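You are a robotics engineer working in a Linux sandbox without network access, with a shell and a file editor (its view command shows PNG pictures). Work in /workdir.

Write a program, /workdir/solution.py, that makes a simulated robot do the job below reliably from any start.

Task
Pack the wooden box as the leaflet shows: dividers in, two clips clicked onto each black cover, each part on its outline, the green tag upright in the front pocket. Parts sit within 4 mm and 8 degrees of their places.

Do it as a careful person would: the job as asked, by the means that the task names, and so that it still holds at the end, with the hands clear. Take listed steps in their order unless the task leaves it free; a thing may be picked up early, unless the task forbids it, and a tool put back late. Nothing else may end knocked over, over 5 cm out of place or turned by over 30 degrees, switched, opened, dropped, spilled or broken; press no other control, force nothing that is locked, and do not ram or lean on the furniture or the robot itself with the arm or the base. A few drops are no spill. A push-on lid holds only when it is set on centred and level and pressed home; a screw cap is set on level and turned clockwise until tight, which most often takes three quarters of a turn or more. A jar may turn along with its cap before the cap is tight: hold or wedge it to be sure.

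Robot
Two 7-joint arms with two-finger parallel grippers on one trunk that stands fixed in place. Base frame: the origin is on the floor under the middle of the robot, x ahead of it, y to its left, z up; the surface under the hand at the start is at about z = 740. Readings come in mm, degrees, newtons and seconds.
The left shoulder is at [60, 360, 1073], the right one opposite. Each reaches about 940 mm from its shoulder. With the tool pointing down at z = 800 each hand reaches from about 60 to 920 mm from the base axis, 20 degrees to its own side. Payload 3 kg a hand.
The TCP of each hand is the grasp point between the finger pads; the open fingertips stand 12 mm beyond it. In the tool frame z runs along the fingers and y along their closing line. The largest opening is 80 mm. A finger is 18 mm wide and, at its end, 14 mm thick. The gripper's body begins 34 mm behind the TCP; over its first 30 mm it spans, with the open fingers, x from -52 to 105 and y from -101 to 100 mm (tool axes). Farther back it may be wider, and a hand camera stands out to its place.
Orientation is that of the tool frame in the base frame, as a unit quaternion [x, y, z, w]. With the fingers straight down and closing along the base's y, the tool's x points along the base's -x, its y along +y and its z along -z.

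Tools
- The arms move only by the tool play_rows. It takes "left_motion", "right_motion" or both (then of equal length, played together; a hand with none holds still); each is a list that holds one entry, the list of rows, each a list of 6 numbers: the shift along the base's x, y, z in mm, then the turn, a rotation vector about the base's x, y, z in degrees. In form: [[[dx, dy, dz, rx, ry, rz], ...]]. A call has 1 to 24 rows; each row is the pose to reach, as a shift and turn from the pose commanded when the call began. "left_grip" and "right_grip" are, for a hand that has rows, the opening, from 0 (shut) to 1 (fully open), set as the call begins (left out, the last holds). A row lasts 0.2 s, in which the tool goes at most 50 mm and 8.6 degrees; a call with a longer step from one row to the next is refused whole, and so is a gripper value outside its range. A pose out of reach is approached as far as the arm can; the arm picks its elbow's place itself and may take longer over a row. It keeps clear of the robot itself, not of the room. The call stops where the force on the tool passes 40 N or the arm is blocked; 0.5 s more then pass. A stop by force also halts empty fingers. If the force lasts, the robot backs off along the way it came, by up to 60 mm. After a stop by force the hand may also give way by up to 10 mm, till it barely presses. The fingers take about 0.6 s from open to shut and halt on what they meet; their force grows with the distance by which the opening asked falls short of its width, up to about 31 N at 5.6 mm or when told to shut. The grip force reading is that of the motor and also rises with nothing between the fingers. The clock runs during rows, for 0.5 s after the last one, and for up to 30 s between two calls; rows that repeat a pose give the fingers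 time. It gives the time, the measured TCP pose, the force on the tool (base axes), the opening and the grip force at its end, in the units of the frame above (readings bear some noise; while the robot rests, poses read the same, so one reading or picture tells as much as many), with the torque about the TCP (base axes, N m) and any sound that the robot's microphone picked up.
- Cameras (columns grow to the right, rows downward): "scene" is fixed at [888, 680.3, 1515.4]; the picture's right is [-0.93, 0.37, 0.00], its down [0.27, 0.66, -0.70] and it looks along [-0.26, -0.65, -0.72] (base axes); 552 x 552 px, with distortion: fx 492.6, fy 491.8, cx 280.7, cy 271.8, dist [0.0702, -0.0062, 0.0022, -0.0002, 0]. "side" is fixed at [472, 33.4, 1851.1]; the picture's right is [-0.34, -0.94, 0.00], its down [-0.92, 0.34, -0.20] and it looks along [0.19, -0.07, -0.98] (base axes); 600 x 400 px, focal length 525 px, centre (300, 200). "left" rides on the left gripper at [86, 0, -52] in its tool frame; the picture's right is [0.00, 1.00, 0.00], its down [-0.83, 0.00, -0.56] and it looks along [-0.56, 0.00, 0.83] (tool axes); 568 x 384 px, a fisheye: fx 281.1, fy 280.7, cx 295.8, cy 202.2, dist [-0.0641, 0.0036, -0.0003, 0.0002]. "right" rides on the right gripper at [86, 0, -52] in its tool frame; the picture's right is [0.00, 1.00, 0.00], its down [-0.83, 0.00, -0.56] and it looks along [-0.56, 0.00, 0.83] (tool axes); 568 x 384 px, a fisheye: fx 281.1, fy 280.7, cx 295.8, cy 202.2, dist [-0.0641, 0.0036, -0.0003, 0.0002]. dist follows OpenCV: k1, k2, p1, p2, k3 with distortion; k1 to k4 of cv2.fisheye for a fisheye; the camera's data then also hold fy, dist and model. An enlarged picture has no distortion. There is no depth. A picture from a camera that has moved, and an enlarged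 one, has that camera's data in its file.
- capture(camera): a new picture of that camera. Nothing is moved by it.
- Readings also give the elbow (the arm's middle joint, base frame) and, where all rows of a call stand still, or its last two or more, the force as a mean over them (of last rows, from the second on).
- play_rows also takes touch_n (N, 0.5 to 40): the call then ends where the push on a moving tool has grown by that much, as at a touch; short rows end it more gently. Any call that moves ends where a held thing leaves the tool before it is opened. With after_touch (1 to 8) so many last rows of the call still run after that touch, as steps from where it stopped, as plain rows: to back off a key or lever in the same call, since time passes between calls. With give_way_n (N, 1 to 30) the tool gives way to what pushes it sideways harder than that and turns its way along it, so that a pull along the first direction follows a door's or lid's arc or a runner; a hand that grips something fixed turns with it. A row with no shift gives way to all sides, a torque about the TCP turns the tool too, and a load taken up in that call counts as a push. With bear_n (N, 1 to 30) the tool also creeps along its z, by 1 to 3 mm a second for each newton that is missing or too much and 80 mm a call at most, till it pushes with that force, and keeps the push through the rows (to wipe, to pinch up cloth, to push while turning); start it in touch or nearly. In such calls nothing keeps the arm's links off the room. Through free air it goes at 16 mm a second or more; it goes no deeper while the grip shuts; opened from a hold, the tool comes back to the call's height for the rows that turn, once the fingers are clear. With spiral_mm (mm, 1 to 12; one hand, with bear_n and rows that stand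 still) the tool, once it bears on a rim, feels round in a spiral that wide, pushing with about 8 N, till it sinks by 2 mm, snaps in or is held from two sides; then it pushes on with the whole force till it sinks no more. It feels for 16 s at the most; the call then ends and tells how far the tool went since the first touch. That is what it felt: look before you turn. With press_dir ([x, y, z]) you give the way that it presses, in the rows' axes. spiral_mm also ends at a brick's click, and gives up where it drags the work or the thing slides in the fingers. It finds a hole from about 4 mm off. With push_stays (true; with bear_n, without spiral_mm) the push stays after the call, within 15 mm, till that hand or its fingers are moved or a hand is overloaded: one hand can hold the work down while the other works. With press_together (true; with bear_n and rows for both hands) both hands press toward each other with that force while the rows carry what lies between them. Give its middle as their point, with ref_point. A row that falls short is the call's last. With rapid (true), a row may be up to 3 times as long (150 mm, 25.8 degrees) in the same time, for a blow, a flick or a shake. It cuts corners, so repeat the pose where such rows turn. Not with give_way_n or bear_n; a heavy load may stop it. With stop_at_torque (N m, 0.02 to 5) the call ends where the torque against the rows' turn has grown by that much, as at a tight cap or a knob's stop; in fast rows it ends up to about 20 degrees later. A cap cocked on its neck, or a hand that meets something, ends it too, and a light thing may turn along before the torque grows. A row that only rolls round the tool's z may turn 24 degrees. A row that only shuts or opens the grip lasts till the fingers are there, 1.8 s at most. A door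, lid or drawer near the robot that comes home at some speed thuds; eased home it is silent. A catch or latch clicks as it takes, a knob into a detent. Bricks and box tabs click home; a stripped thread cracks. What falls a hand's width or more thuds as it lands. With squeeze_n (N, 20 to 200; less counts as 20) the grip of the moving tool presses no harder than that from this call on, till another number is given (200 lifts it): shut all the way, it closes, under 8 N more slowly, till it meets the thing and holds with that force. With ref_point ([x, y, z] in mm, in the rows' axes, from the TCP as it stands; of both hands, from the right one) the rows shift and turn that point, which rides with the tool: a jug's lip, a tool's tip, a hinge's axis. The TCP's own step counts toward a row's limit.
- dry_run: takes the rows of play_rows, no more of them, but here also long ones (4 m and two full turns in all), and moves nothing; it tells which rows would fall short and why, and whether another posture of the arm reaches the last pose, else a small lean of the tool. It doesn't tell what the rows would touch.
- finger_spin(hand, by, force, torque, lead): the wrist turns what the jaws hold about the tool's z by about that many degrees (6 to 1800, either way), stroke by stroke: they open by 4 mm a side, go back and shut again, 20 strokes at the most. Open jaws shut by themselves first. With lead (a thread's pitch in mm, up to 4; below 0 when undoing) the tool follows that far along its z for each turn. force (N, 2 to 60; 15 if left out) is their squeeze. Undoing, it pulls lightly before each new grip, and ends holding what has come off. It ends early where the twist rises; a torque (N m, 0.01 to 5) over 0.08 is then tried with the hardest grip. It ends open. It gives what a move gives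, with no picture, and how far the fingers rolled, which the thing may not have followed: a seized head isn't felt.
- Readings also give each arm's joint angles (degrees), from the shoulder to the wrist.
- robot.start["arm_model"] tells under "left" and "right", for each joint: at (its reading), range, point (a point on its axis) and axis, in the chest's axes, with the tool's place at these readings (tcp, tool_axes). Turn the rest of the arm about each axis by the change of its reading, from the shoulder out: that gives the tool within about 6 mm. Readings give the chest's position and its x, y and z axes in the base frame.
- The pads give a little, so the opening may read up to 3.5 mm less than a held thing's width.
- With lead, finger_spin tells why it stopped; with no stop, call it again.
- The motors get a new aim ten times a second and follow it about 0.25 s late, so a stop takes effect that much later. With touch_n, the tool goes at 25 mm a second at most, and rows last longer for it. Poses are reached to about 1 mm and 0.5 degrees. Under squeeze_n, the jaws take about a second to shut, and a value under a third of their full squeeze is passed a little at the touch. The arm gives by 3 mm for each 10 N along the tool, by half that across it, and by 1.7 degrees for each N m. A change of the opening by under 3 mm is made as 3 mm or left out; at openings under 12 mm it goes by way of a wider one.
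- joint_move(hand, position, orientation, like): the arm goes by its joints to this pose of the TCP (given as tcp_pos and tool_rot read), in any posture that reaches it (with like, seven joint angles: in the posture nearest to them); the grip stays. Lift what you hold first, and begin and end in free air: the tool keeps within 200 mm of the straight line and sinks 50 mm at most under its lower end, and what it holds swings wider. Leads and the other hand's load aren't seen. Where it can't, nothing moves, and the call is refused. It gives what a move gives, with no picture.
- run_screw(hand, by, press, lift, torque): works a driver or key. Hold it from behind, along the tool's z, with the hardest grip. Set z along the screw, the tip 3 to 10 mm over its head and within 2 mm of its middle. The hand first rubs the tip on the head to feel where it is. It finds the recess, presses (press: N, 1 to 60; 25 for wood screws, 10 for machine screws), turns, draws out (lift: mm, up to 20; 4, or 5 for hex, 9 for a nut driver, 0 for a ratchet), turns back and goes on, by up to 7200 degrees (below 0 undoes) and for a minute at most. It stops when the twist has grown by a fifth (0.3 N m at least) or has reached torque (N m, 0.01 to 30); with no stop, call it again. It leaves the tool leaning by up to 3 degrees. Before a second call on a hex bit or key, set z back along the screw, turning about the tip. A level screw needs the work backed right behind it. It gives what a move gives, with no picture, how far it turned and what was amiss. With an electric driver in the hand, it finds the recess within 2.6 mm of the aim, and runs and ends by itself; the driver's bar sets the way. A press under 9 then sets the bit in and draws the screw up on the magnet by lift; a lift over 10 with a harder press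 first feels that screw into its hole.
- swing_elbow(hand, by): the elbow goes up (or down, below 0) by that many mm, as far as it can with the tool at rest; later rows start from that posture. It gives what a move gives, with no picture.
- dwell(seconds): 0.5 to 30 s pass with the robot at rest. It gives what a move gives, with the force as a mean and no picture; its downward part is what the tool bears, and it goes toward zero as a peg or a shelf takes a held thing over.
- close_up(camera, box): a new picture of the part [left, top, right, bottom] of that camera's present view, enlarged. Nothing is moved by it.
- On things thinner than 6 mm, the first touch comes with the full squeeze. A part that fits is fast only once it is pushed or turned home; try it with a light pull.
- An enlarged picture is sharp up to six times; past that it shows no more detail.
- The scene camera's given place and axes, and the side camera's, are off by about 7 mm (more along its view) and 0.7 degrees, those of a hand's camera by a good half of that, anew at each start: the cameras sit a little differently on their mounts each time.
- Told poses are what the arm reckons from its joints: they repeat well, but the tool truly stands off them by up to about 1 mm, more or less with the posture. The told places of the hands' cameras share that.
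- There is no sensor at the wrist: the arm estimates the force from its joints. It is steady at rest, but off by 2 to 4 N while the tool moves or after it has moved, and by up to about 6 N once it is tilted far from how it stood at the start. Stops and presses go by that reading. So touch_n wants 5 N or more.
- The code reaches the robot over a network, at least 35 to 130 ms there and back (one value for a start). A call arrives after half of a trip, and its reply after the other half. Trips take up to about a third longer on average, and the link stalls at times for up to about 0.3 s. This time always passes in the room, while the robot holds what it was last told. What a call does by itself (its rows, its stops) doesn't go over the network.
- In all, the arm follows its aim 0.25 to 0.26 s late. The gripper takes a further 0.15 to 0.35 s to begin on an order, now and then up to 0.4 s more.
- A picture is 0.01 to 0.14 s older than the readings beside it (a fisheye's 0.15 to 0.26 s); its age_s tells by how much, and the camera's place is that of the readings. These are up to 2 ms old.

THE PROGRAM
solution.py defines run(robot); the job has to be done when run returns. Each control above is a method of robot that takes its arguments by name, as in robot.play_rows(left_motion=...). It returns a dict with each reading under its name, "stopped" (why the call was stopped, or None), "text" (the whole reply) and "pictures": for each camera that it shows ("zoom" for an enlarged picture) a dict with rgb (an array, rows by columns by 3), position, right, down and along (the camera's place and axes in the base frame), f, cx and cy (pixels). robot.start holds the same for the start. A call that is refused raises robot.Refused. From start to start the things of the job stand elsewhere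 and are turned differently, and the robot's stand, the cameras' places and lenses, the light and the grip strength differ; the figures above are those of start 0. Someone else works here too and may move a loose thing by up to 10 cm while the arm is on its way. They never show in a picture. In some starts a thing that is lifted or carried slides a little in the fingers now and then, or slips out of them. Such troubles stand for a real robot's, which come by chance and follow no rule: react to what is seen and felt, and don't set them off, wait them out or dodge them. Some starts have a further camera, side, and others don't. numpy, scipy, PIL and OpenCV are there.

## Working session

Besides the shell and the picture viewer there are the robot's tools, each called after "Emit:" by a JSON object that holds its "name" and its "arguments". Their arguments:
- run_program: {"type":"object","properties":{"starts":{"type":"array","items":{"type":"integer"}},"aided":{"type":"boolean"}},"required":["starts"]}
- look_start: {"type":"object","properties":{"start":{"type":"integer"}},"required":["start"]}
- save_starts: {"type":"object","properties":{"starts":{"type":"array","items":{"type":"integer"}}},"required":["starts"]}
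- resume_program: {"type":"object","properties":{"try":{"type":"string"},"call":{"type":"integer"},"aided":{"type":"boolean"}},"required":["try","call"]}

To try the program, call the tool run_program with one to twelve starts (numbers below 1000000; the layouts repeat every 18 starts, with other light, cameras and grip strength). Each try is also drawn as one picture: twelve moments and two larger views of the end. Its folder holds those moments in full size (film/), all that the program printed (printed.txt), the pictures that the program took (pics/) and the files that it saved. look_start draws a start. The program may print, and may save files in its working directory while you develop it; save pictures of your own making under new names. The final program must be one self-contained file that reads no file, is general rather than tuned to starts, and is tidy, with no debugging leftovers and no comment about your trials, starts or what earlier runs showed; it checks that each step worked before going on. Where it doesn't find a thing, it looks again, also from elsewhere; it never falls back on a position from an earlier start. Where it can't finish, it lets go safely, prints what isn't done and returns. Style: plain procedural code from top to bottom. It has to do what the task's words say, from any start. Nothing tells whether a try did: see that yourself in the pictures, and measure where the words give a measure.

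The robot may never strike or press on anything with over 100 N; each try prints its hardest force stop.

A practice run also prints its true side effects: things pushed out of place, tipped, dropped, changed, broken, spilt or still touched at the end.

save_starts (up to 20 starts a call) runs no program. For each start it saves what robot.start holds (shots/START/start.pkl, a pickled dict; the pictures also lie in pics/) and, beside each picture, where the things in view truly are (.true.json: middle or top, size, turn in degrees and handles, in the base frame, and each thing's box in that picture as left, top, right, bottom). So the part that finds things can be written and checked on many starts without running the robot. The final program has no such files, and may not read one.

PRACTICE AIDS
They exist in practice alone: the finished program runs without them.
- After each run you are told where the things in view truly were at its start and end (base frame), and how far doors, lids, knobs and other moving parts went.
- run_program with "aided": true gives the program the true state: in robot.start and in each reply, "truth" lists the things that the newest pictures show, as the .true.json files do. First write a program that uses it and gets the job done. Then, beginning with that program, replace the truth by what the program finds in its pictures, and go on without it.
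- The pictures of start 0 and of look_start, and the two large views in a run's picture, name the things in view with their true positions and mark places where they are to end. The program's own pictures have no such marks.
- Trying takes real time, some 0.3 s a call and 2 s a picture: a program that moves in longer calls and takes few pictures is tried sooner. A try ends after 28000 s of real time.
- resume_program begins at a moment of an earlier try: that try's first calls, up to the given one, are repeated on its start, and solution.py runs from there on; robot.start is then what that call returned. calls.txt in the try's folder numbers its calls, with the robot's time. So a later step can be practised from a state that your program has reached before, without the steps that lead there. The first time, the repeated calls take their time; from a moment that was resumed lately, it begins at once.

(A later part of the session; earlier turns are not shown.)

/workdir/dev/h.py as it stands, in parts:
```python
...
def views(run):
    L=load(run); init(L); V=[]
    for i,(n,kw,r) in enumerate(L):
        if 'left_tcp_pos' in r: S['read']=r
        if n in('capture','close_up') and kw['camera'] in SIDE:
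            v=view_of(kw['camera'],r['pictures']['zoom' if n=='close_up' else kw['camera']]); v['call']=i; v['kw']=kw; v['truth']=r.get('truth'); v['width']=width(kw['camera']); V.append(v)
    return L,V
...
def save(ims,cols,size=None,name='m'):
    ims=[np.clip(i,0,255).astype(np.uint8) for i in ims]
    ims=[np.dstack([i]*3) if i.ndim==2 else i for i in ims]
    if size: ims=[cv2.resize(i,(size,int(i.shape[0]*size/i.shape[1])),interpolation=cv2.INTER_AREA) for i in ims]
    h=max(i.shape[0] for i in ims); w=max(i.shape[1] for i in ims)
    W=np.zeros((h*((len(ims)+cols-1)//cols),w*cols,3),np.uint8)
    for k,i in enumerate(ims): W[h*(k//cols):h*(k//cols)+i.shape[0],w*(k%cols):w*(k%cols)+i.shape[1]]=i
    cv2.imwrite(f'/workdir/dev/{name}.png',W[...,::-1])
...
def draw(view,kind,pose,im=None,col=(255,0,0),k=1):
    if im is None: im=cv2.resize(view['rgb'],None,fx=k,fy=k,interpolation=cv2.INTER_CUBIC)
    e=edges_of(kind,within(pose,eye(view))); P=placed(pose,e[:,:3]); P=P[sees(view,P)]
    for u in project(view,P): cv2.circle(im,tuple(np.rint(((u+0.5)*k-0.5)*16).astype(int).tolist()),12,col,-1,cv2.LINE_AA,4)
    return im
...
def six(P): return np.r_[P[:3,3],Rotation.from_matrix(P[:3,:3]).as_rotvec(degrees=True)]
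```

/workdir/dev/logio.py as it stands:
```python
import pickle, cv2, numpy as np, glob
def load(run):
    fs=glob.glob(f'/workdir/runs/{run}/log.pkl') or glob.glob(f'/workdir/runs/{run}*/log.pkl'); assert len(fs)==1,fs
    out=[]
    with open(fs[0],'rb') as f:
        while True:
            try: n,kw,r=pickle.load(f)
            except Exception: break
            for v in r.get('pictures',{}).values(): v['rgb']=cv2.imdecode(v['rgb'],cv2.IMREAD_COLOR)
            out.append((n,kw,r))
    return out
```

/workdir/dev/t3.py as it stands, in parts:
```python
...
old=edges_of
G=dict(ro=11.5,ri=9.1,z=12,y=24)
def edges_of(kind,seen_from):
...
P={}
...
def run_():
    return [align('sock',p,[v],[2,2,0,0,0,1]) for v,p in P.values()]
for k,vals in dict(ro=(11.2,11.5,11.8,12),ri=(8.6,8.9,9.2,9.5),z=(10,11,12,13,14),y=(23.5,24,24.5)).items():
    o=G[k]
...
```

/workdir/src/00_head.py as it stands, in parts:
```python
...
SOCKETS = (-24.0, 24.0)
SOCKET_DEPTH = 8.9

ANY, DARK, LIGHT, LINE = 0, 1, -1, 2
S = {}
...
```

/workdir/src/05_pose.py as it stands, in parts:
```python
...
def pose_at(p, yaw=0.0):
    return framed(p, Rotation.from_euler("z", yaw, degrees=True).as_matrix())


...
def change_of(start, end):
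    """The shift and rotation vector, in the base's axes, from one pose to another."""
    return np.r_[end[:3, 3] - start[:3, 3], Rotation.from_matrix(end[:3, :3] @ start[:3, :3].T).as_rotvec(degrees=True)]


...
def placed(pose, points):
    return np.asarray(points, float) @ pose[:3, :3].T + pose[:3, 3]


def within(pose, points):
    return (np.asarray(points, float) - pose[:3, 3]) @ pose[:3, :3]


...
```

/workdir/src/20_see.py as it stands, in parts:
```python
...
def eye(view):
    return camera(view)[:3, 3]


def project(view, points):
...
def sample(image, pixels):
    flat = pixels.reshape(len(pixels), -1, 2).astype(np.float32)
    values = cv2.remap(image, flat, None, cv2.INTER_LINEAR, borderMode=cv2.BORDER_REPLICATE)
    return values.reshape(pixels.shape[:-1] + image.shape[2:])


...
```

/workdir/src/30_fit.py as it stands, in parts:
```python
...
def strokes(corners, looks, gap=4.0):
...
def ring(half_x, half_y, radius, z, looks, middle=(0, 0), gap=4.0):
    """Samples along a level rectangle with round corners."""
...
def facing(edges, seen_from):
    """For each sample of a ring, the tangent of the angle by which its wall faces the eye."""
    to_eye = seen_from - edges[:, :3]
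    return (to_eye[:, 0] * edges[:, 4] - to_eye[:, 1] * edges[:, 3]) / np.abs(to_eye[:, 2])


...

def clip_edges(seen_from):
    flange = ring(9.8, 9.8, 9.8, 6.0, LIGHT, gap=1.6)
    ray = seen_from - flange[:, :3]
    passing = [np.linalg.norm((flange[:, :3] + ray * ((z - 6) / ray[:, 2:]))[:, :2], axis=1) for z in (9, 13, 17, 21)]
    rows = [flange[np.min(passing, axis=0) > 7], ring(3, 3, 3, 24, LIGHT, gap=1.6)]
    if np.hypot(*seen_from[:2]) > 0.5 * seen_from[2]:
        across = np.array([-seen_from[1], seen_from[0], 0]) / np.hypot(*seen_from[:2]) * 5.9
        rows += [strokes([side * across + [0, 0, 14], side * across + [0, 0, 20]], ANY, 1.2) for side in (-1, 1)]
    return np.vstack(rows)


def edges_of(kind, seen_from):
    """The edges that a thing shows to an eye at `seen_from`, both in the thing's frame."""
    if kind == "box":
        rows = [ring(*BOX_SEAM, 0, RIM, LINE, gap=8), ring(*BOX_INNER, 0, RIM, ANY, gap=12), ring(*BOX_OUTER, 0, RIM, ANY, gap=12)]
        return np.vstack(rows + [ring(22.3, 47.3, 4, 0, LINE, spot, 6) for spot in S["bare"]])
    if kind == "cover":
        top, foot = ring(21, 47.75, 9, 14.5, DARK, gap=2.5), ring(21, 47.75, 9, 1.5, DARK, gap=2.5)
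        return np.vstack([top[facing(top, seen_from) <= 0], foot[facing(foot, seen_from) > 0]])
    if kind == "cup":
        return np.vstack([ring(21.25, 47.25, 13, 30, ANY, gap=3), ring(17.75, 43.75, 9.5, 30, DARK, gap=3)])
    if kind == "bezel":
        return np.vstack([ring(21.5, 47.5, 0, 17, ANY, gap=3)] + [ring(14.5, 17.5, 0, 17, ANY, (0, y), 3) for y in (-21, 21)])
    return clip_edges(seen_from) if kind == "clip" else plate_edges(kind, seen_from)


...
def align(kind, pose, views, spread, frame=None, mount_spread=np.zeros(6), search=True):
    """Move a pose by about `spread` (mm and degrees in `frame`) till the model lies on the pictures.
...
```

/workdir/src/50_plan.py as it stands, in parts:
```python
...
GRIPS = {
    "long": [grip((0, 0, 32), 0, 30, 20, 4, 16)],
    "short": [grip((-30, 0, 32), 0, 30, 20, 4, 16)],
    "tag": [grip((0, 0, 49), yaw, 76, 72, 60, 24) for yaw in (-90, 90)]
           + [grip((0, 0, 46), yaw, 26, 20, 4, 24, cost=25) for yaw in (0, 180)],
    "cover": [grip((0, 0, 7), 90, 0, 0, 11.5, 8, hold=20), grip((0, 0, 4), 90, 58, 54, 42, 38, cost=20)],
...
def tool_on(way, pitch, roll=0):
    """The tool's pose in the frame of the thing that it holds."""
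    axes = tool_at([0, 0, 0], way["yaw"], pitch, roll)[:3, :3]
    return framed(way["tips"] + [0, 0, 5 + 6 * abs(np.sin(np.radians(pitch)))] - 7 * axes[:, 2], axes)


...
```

View /workdir/dev/m.png

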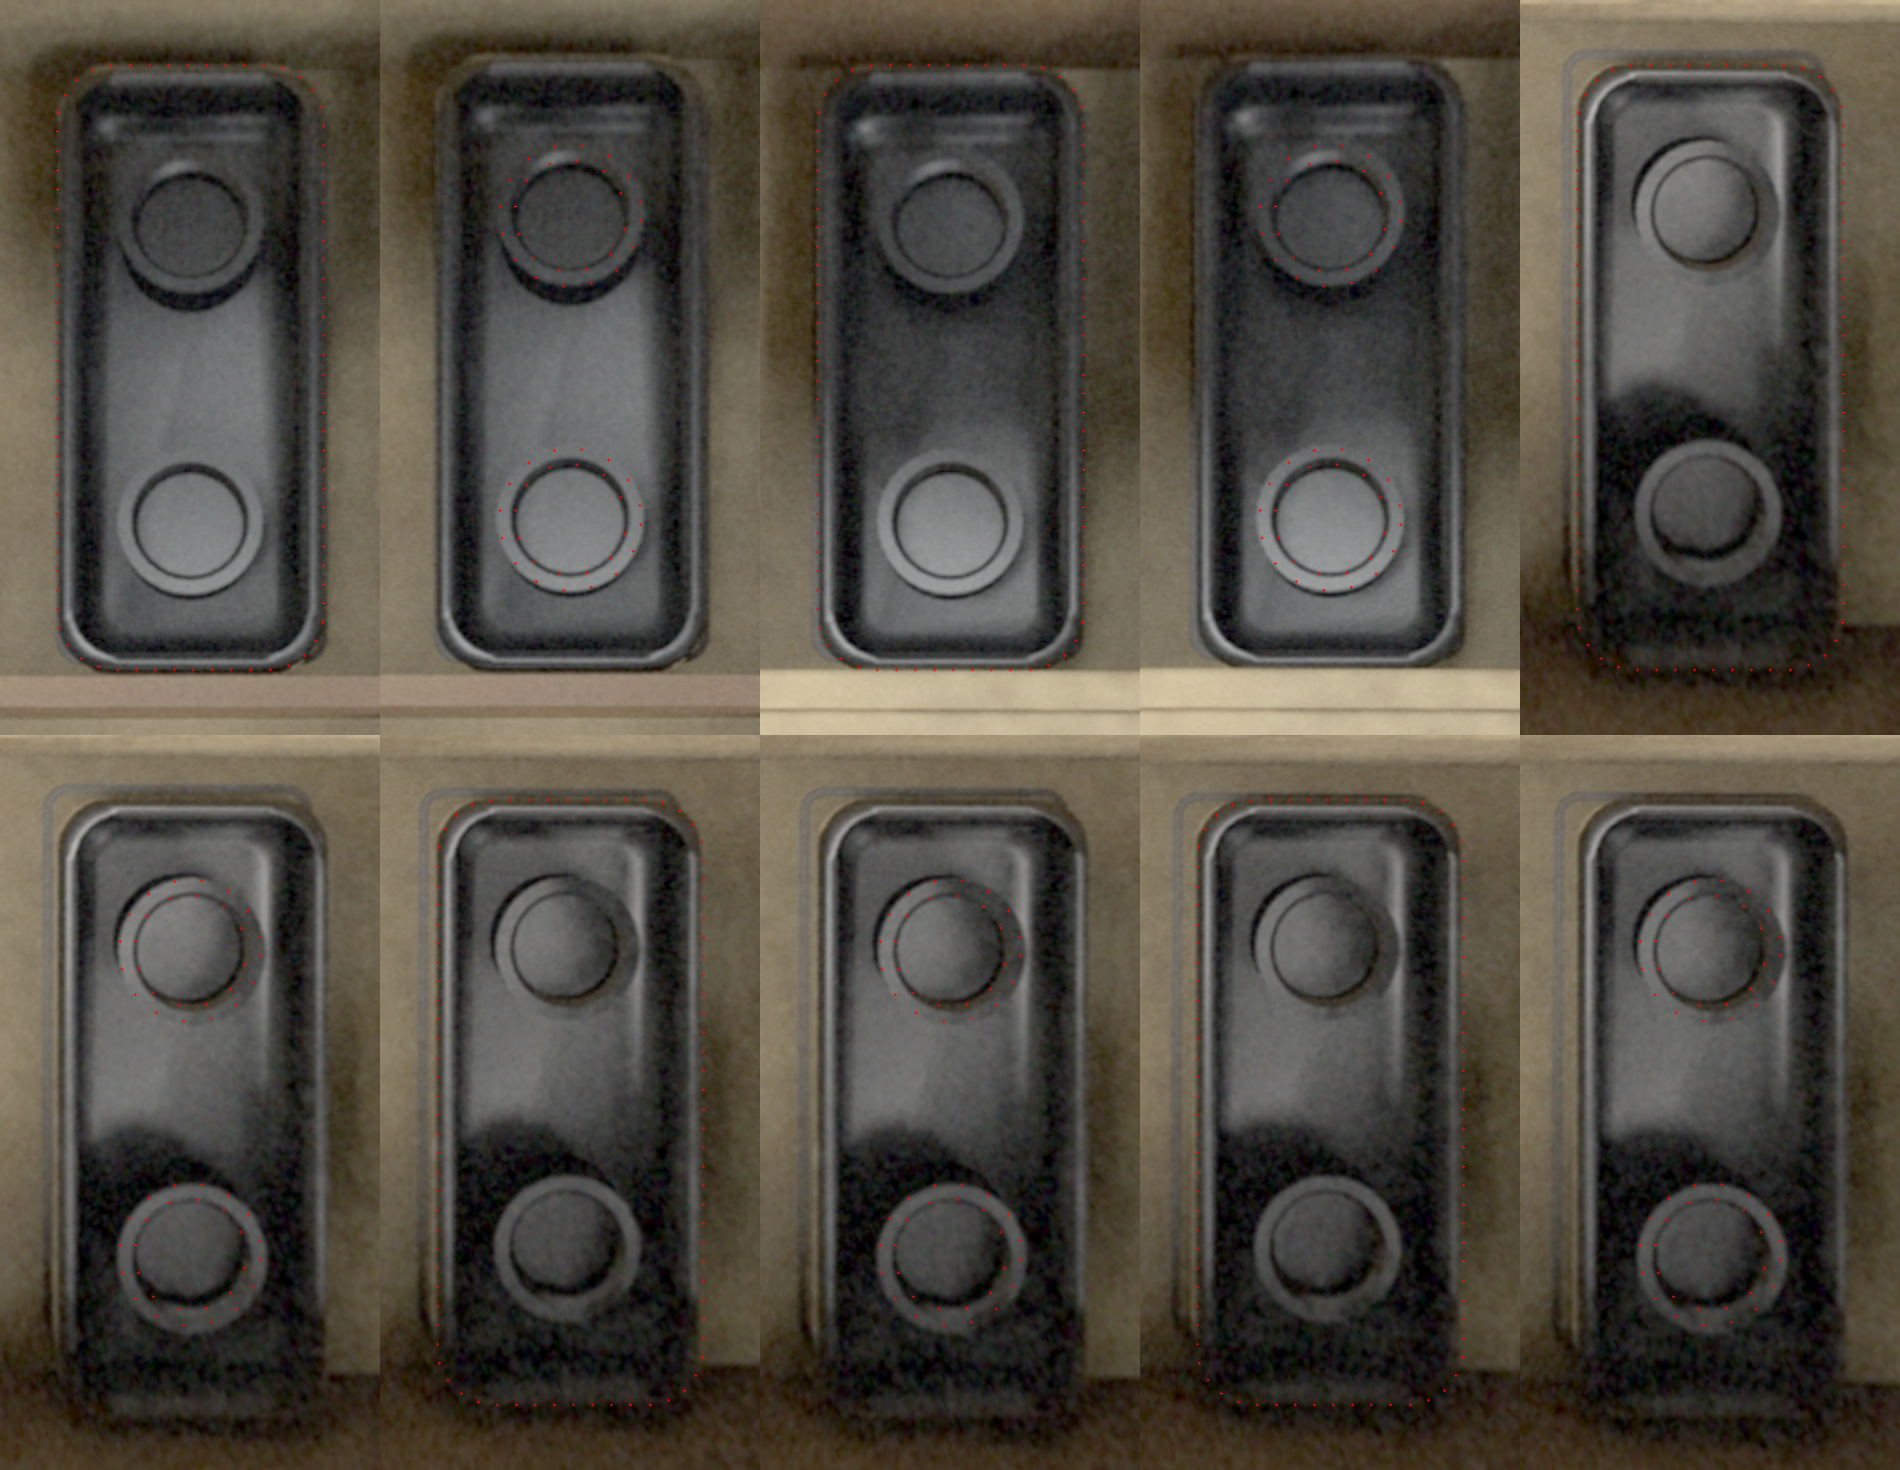

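```bash
cd /workdir; cat >> dev/h.py <<'E'
def plot(curves,w=1400,h=380,step=1):
    im=np.full((h,w,3),255,np.uint8); X=np.concatenate([c[0] for c in curves]); Y=np.concatenate([c[1] for c in curves])
    fx=lambda x:(x-X.min())/(np.ptp(X))*(w-40)+20; fy=lambda y:h-25-(y-Y.min())/np.ptp(Y)*(h-35)
    for t in np.arange(np.ceil(X.min()),X.max(),step):
        cv2.line(im,(int(fx(t)),0),(int(fx(t)),h-20),(220,220,220)); cv2.putText(im,'%g'%t,(int(fx(t))-8,h-5),0,0.35,(0,0,0))
    cols=[(200,0,0),(0,150,0),(0,0,220),(200,120,0),(150,0,150),(0,150,150),(0,0,0)]
    for k,(x,y) in enumerate(curves): cv2.polylines(im,[np.c_[fx(x),fy(y)].astype(np.int32)],False,cols[k%7],1,cv2.LINE_AA)
    return im
E
python - <<'E'
s=open('/workdir/dev/t3.py').read()
s=s[:s.index('for k,vals')].replace("ro=11.5,ri=9.1,z=12","ro=11.6,ri=9.4,z=13")+'''
for k,vals in dict(ro=(11.4,11.6,11.8),ri=(9.2,9.4,9.6),z=(12.5,13,13.5),y=(23.8,24,24.2)).items():
    o=G[k]
    for val in vals:
        G[k]=val; R=run_(); print(k,val,np.array([r[1] for r in R]),np.mean([r[1] for r in R]).round(3))
    G[k]=o
R=run_(); C=[[],[],[]]
for (c,(v,p)),(q,_,_) in zip(P.items(),R):
    print(c,six(q),within(q,eye(v)))
    xs=np.arange(-26,26,0.1); pts=np.array([[(x,y,15) for x in xs] for y in np.arange(-35,35,1.)])
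    C[0].append((xs,np.log(sample(v['colour'],project(v,placed(q,pts))).mean((0,2))+5)))
    xs=np.r_[np.arange(-53,-40,0.1),np.arange(40,53,0.1)]; pts=np.array([[(y,x,15) for x in xs] for y in np.arange(-10,10,1.)])
    C[1].append((xs-np.sign(xs)*40,np.log(sample(v['colour'],project(v,placed(q,pts))).mean((0,2))+5)))
    for y in SOCKETS:
        rs=np.arange(5,15,0.1); pts=np.array([[(r*np.cos(a),y+r*np.sin(a),13) for r in rs] for a in np.arange(0,6.28,0.1)])
        C[2].append((rs,np.log(sample(v['colour'],project(v,placed(q,pts))).mean((0,2))+5)))
save([plot(c) for c in C],1)
'''
open('/workdir/dev/t3.py','w').write(s)
E
python dev/t3.py
```

```text
ro 11.4 [0.28 0.71 0.56 0.76 0.74 0.76 0.74] 0.65
ro 11.6 [0.22 0.75 0.59 0.81 0.77 0.78 0.76] 0.667
ro 11.8 [0.29 0.74 0.6  0.8  0.81 0.78 0.75] 0.681
ri 9.2 [0.5  0.75 0.62 0.81 0.78 0.79 0.75] 0.714
ri 9.4 [0.22 0.75 0.59 0.81 0.77 0.78 0.76] 0.667
ri 9.6 [0.22 0.77 0.58 0.81 0.78 0.77 0.77] 0.673
z 12.5 [0.38 0.74 0.6  0.81 0.76 0.78 0.75] 0.688
z 13 [0.22 0.75 0.59 0.81 0.77 0.78 0.76] 0.667
z 13.5 [0.23 0.74 0.58 0.82 0.78 0.76 0.78] 0.67
y 23.8 [0.24 0.72 0.6  0.8  0.78 0.8  0.76] 0.669
y 24 [0.22 0.75 0.59 0.81 0.77 0.78 0.76] 0.667
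y 24.2 [0.2  0.72 0.56 0.76 0.76 0.73 0.76] 0.641
123 [ 616.09 -328.87  740.      0.      0.     88.59] [  1.86  84.08 131.91]
145 [ 671.66    9.14  750.     -0.     -0.   -178.53] [  0.85  63.25 212.66]
148 [ 777.28 -298.35  740.      0.      0.    109.1 ] [ -1.7   86.29 131.27]
170 [ 674.04 -101.01  750.     -0.     -0.   -178.89] [  0.17  63.38 212.31]
183 [ 671.54    9.82  750.     -0.     -0.   -178.4 ] [-27.29 -48.58 142.95]
204 [ 671.29   10.14  750.     -0.     -0.   -178.57] [-29.52 -44.97 143.36]
227 [ 670.38   10.67  750.     -0.     -0.   -178.69] [-29.89 -44.47 143.93]
```

View /workdir/dev/m.png

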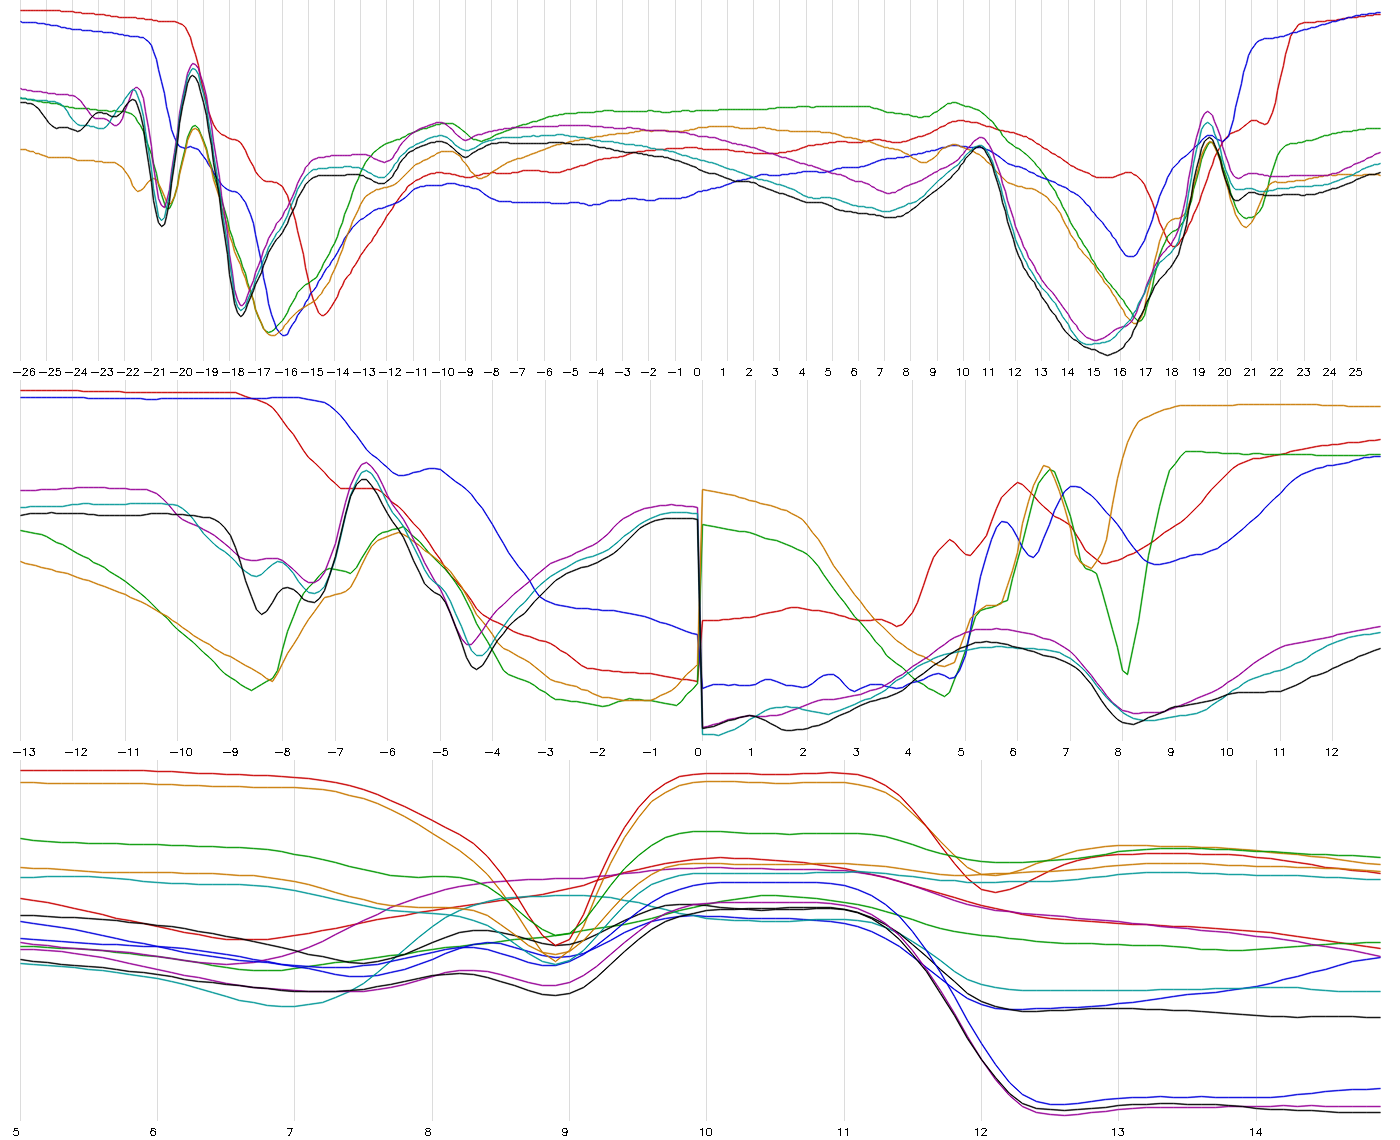

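```bash
cd /workdir; cat > dev/t3.py <<'E'
exec(open('/workdir/dev/h.py').read())
import pickle
note=lambda *a,**k:None
L,V=views('013_start11')
st=pickle.load(open('runs/013_start11/state.pkl','rb'))
S.update({k:st[k] for k in('mount','box','walls','grey','bare')})
ims=[]
for v in V:
    if v['call'] in (182,175):
        p=v['tool']@st['held']['left'][1] if v['call']==182 else align('clip',pose_at([519.5,283.7,740]),[v],[2,2,0,0,0,0])[0]
        im=cv2.resize((255*(v['rgb']/255)**0.7).astype(np.uint8),None,fx=1.6,fy=1.6,interpolation=cv2.INTER_CUBIC)
        for r,z,c in((8,0,(0,255,0)),(9.8,4,(0,100,255)),(9.8,6,(255,0,0)),(6,6,(255,255,0)),(6,21,(255,0,255)),(3,24,(255,0,0))):
            for u in project(v,placed(p,ring(r,r,r,z,0,gap=1.5)[:,:3])): cv2.circle(im,tuple(np.rint(((u+.5)*1.6-.5)*16).astype(int).tolist()),18,c,-1,cv2.LINE_AA,4)
        ims.append(im[100:750,150:750]); print(within(p,eye(v)),six(np.linalg.inv(v['tool'])@p))
save(ims,2,800)
E
python dev/t3.py
```

```text
[ 40.98  72.48 130.43] [   1.84    0.04   80.79 -155.72  -90.14    0.48]
[-84.2   -0.46  70.2 ] [   0.61   -0.25   20.6    -0.   -179.68   -0.01]
```

View /workdir/dev/m.png

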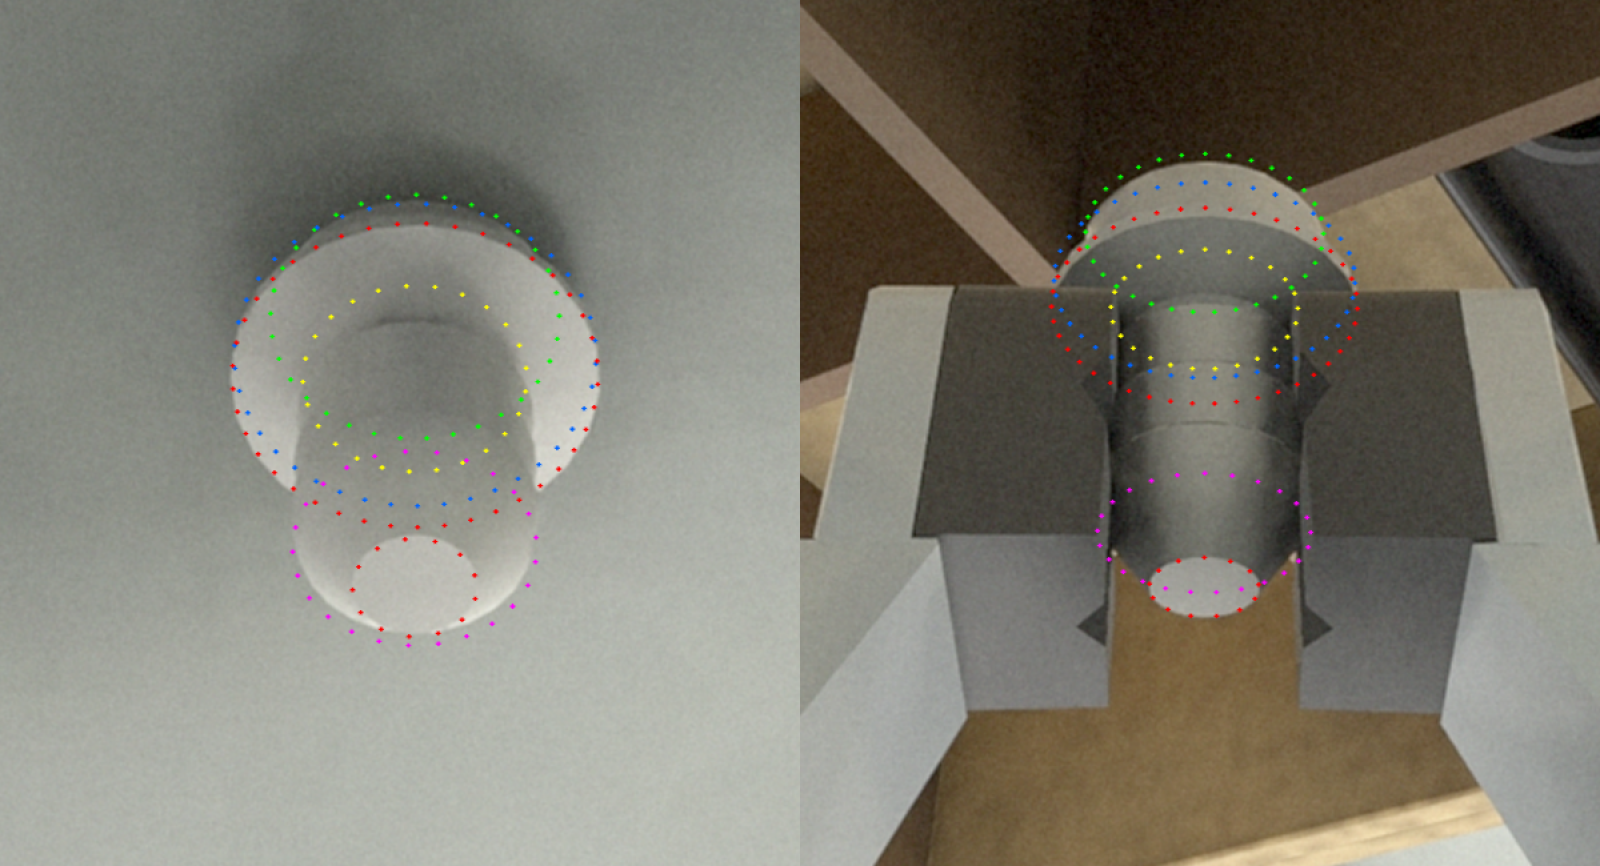

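```bash
cd /workdir; python - <<'E'
s=open('src/30_fit.py').read()
a=s.index('def clip_edges'); b=s.index('def edges_of')
s=s[:a]+'''def clip_edges(seen_from):
    flange, foot = ring(9.8, 9.8, 9.8, 6.0, LIGHT, gap=1.6), ring(8, 8, 8, 0, ANY, gap=1.6)
    flange[facing(flange, seen_from) > 0.7, 6] = ANY
    ray = seen_from - flange[:, :3]
    passing = [np.linalg.norm((flange[:, :3] + ray * ((z - 6) / ray[:, 2:]))[:, :2], axis=1) for z in (9, 13, 17, 21)]
    rows = [flange[np.min(passing, axis=0) > 7], foot[facing(foot, seen_from) > 0.75], ring(3, 3, 3, 24, LIGHT, gap=1.6)]
    if np.hypot(*seen_from[:2]) > 0.5 * seen_from[2]:
        across = np.array([-seen_from[1], seen_from[0], 0]) / np.hypot(*seen_from[:2]) * 5.9
        rows += [strokes([side * across + [0, 0, 14], side * across + [0, 0, 20]], ANY, 1.2) for side in (-1, 1)]
    return np.vstack(rows)


def socket_edges(y, gap):
    return np.vstack([ring(r, r, r, SOCKET_TOP, looks, (0, y), gap) for r, looks in ((9.3, DARK), (11.7, LIGHT))])


def cover_edges(seen_from):
    top, foot = ring(20.8, 47.5, 9, 14.5, DARK, gap=2.5), ring(21, 47.75, 9, 1.5, DARK, gap=2.5)
    return np.vstack([top[facing(top, seen_from) <= 0], foot[facing(foot, seen_from) > 0], ring(18.4, 45.3, 7, 14.5, DARK, gap=4)]
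                     + [socket_edges(y, 2.5) for y in SOCKETS])


'''+s[b:]
a=s.index('    if kind == "cover":'); b=s.index('    if kind == "cup":')
s=s[:a]+'''    if kind == "cover":
        return cover_edges(seen_from)
    if kind == "socket":
        return socket_edges(0, 1.2)
'''+s[b:]
open('src/30_fit.py','w').write(s)
s=open('src/00_head.py').read()
s=s.replace("SOCKET_DEPTH = 8.9\n","SOCKET_FLOOR, SOCKET_TOP = 8.9, 13.0\n")
open('src/00_head.py','w').write(s)
E
sed -i 's/SOCKET_DEPTH/SOCKET_FLOOR/g' src/*.py
cat > dev/t3.py <<'E'
exec(open('/workdir/dev/h.py').read())
import pickle
note=lambda *a,**k:None
L,V=views('013_start11')
st=pickle.load(open('runs/013_start11/state.pkl','rb'))
S.update({k:st[k] for k in('mount','box','walls','grey','bare')})
ims=[]
for v in V:
    c=v['call']; kind='cover'; sp=[3,3,0,0,0,1.5]; fr=None
    if c in (145,170,183,204,227): p=S['box']@pose_at([-96,55 if c==170 else -55,0])
    elif c==123: p=pose_at([618,-327.4,740],88.7)
    elif c==148: p=pose_at([777.9,-297.9,740],109.5)
    elif c in(130,155): p=v['tool']@np.linalg.inv(tool_on(GRIPS['cover'][0],0)); sp=[1.2,.7,.7,.7,1,.7]; fr=v['tool']
    elif c in(182,203): kind='clip'; p=v['tool']@np.linalg.inv(tool_on(GRIPS['clip'][0],0)); sp=[1.2,.7,.7,.7,1,.7]; fr=v['tool']
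    else: continue
    q,a,b=align(kind,p,[v],sp,fr)
    print(c,kind,six(q) if fr is None else change_of(np.linalg.inv(fr)@p,np.linalg.inv(fr)@q),round(a,2),round(b,2))
    if kind=='cover' and fr is None:
        for y in SOCKETS:
            s0=q@pose_at([0,y,0]); s1,a,b=align('socket',s0,[v],[1,1,0,0,0,0]); print('    ',change_of(s0,s1)[:2],round(a,2))
    ims.append(draw(v,kind,q))
save(ims,4,480)
E
python dev/t3.py
```

```text
123 cover [ 617.28 -327.45  740.      0.      0.     88.34] 0.54 1.0
     [0.14 0.08] 0.51
     [-0.1   0.06] 0.44
130 cover [-0.59 -0.34  0.86  0.05 -0.87 -0.11] 0.59 0.59
145 cover [ 671.69    9.14  750.     -0.     -0.   -178.34] 0.54 0.95
     [0.05 0.05] 0.67
     [-0.12  0.04] 0.9
148 cover [ 777.31 -298.36  740.      0.      0.    109.06] 0.6 1.0
     [0.1  0.05] 0.57
     [ 0.01 -0.  ] 0.63
155 cover [-0.67 -0.43  0.69  0.16 -1.19 -0.13] 0.64 0.59
170 cover [ 673.93 -101.04  750.     -0.     -0.   -178.63] 0.58 0.95
     [0.24 0.04] 0.7
     [-0.01  0.05] 0.95
182 clip [-0.89 -0.19  0.66 -0.03 -0.43  0.  ] 1.0 0.46
183 cover [ 671.31    9.89  750.     -0.     -0.   -178.18] 0.56 1.0
     [ 0.23 -0.1 ] 0.56
     [ 0.12 -0.14] 0.85
203 clip [-0.89 -0.18  0.65 -0.05 -0.42  0.  ] 1.0 0.46
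204 cover [ 671.05   10.34  750.     -0.     -0.   -178.19] 0.53 1.0
     [ 0.33 -0.3 ] 0.51
     [ 0.06 -0.22] 0.84
227 cover [ 670.09   10.86  750.     -0.     -0.   -178.35] 0.5 1.0
     [ 0.32 -0.25] 0.47
     [ 0.12 -0.26] 0.87
```

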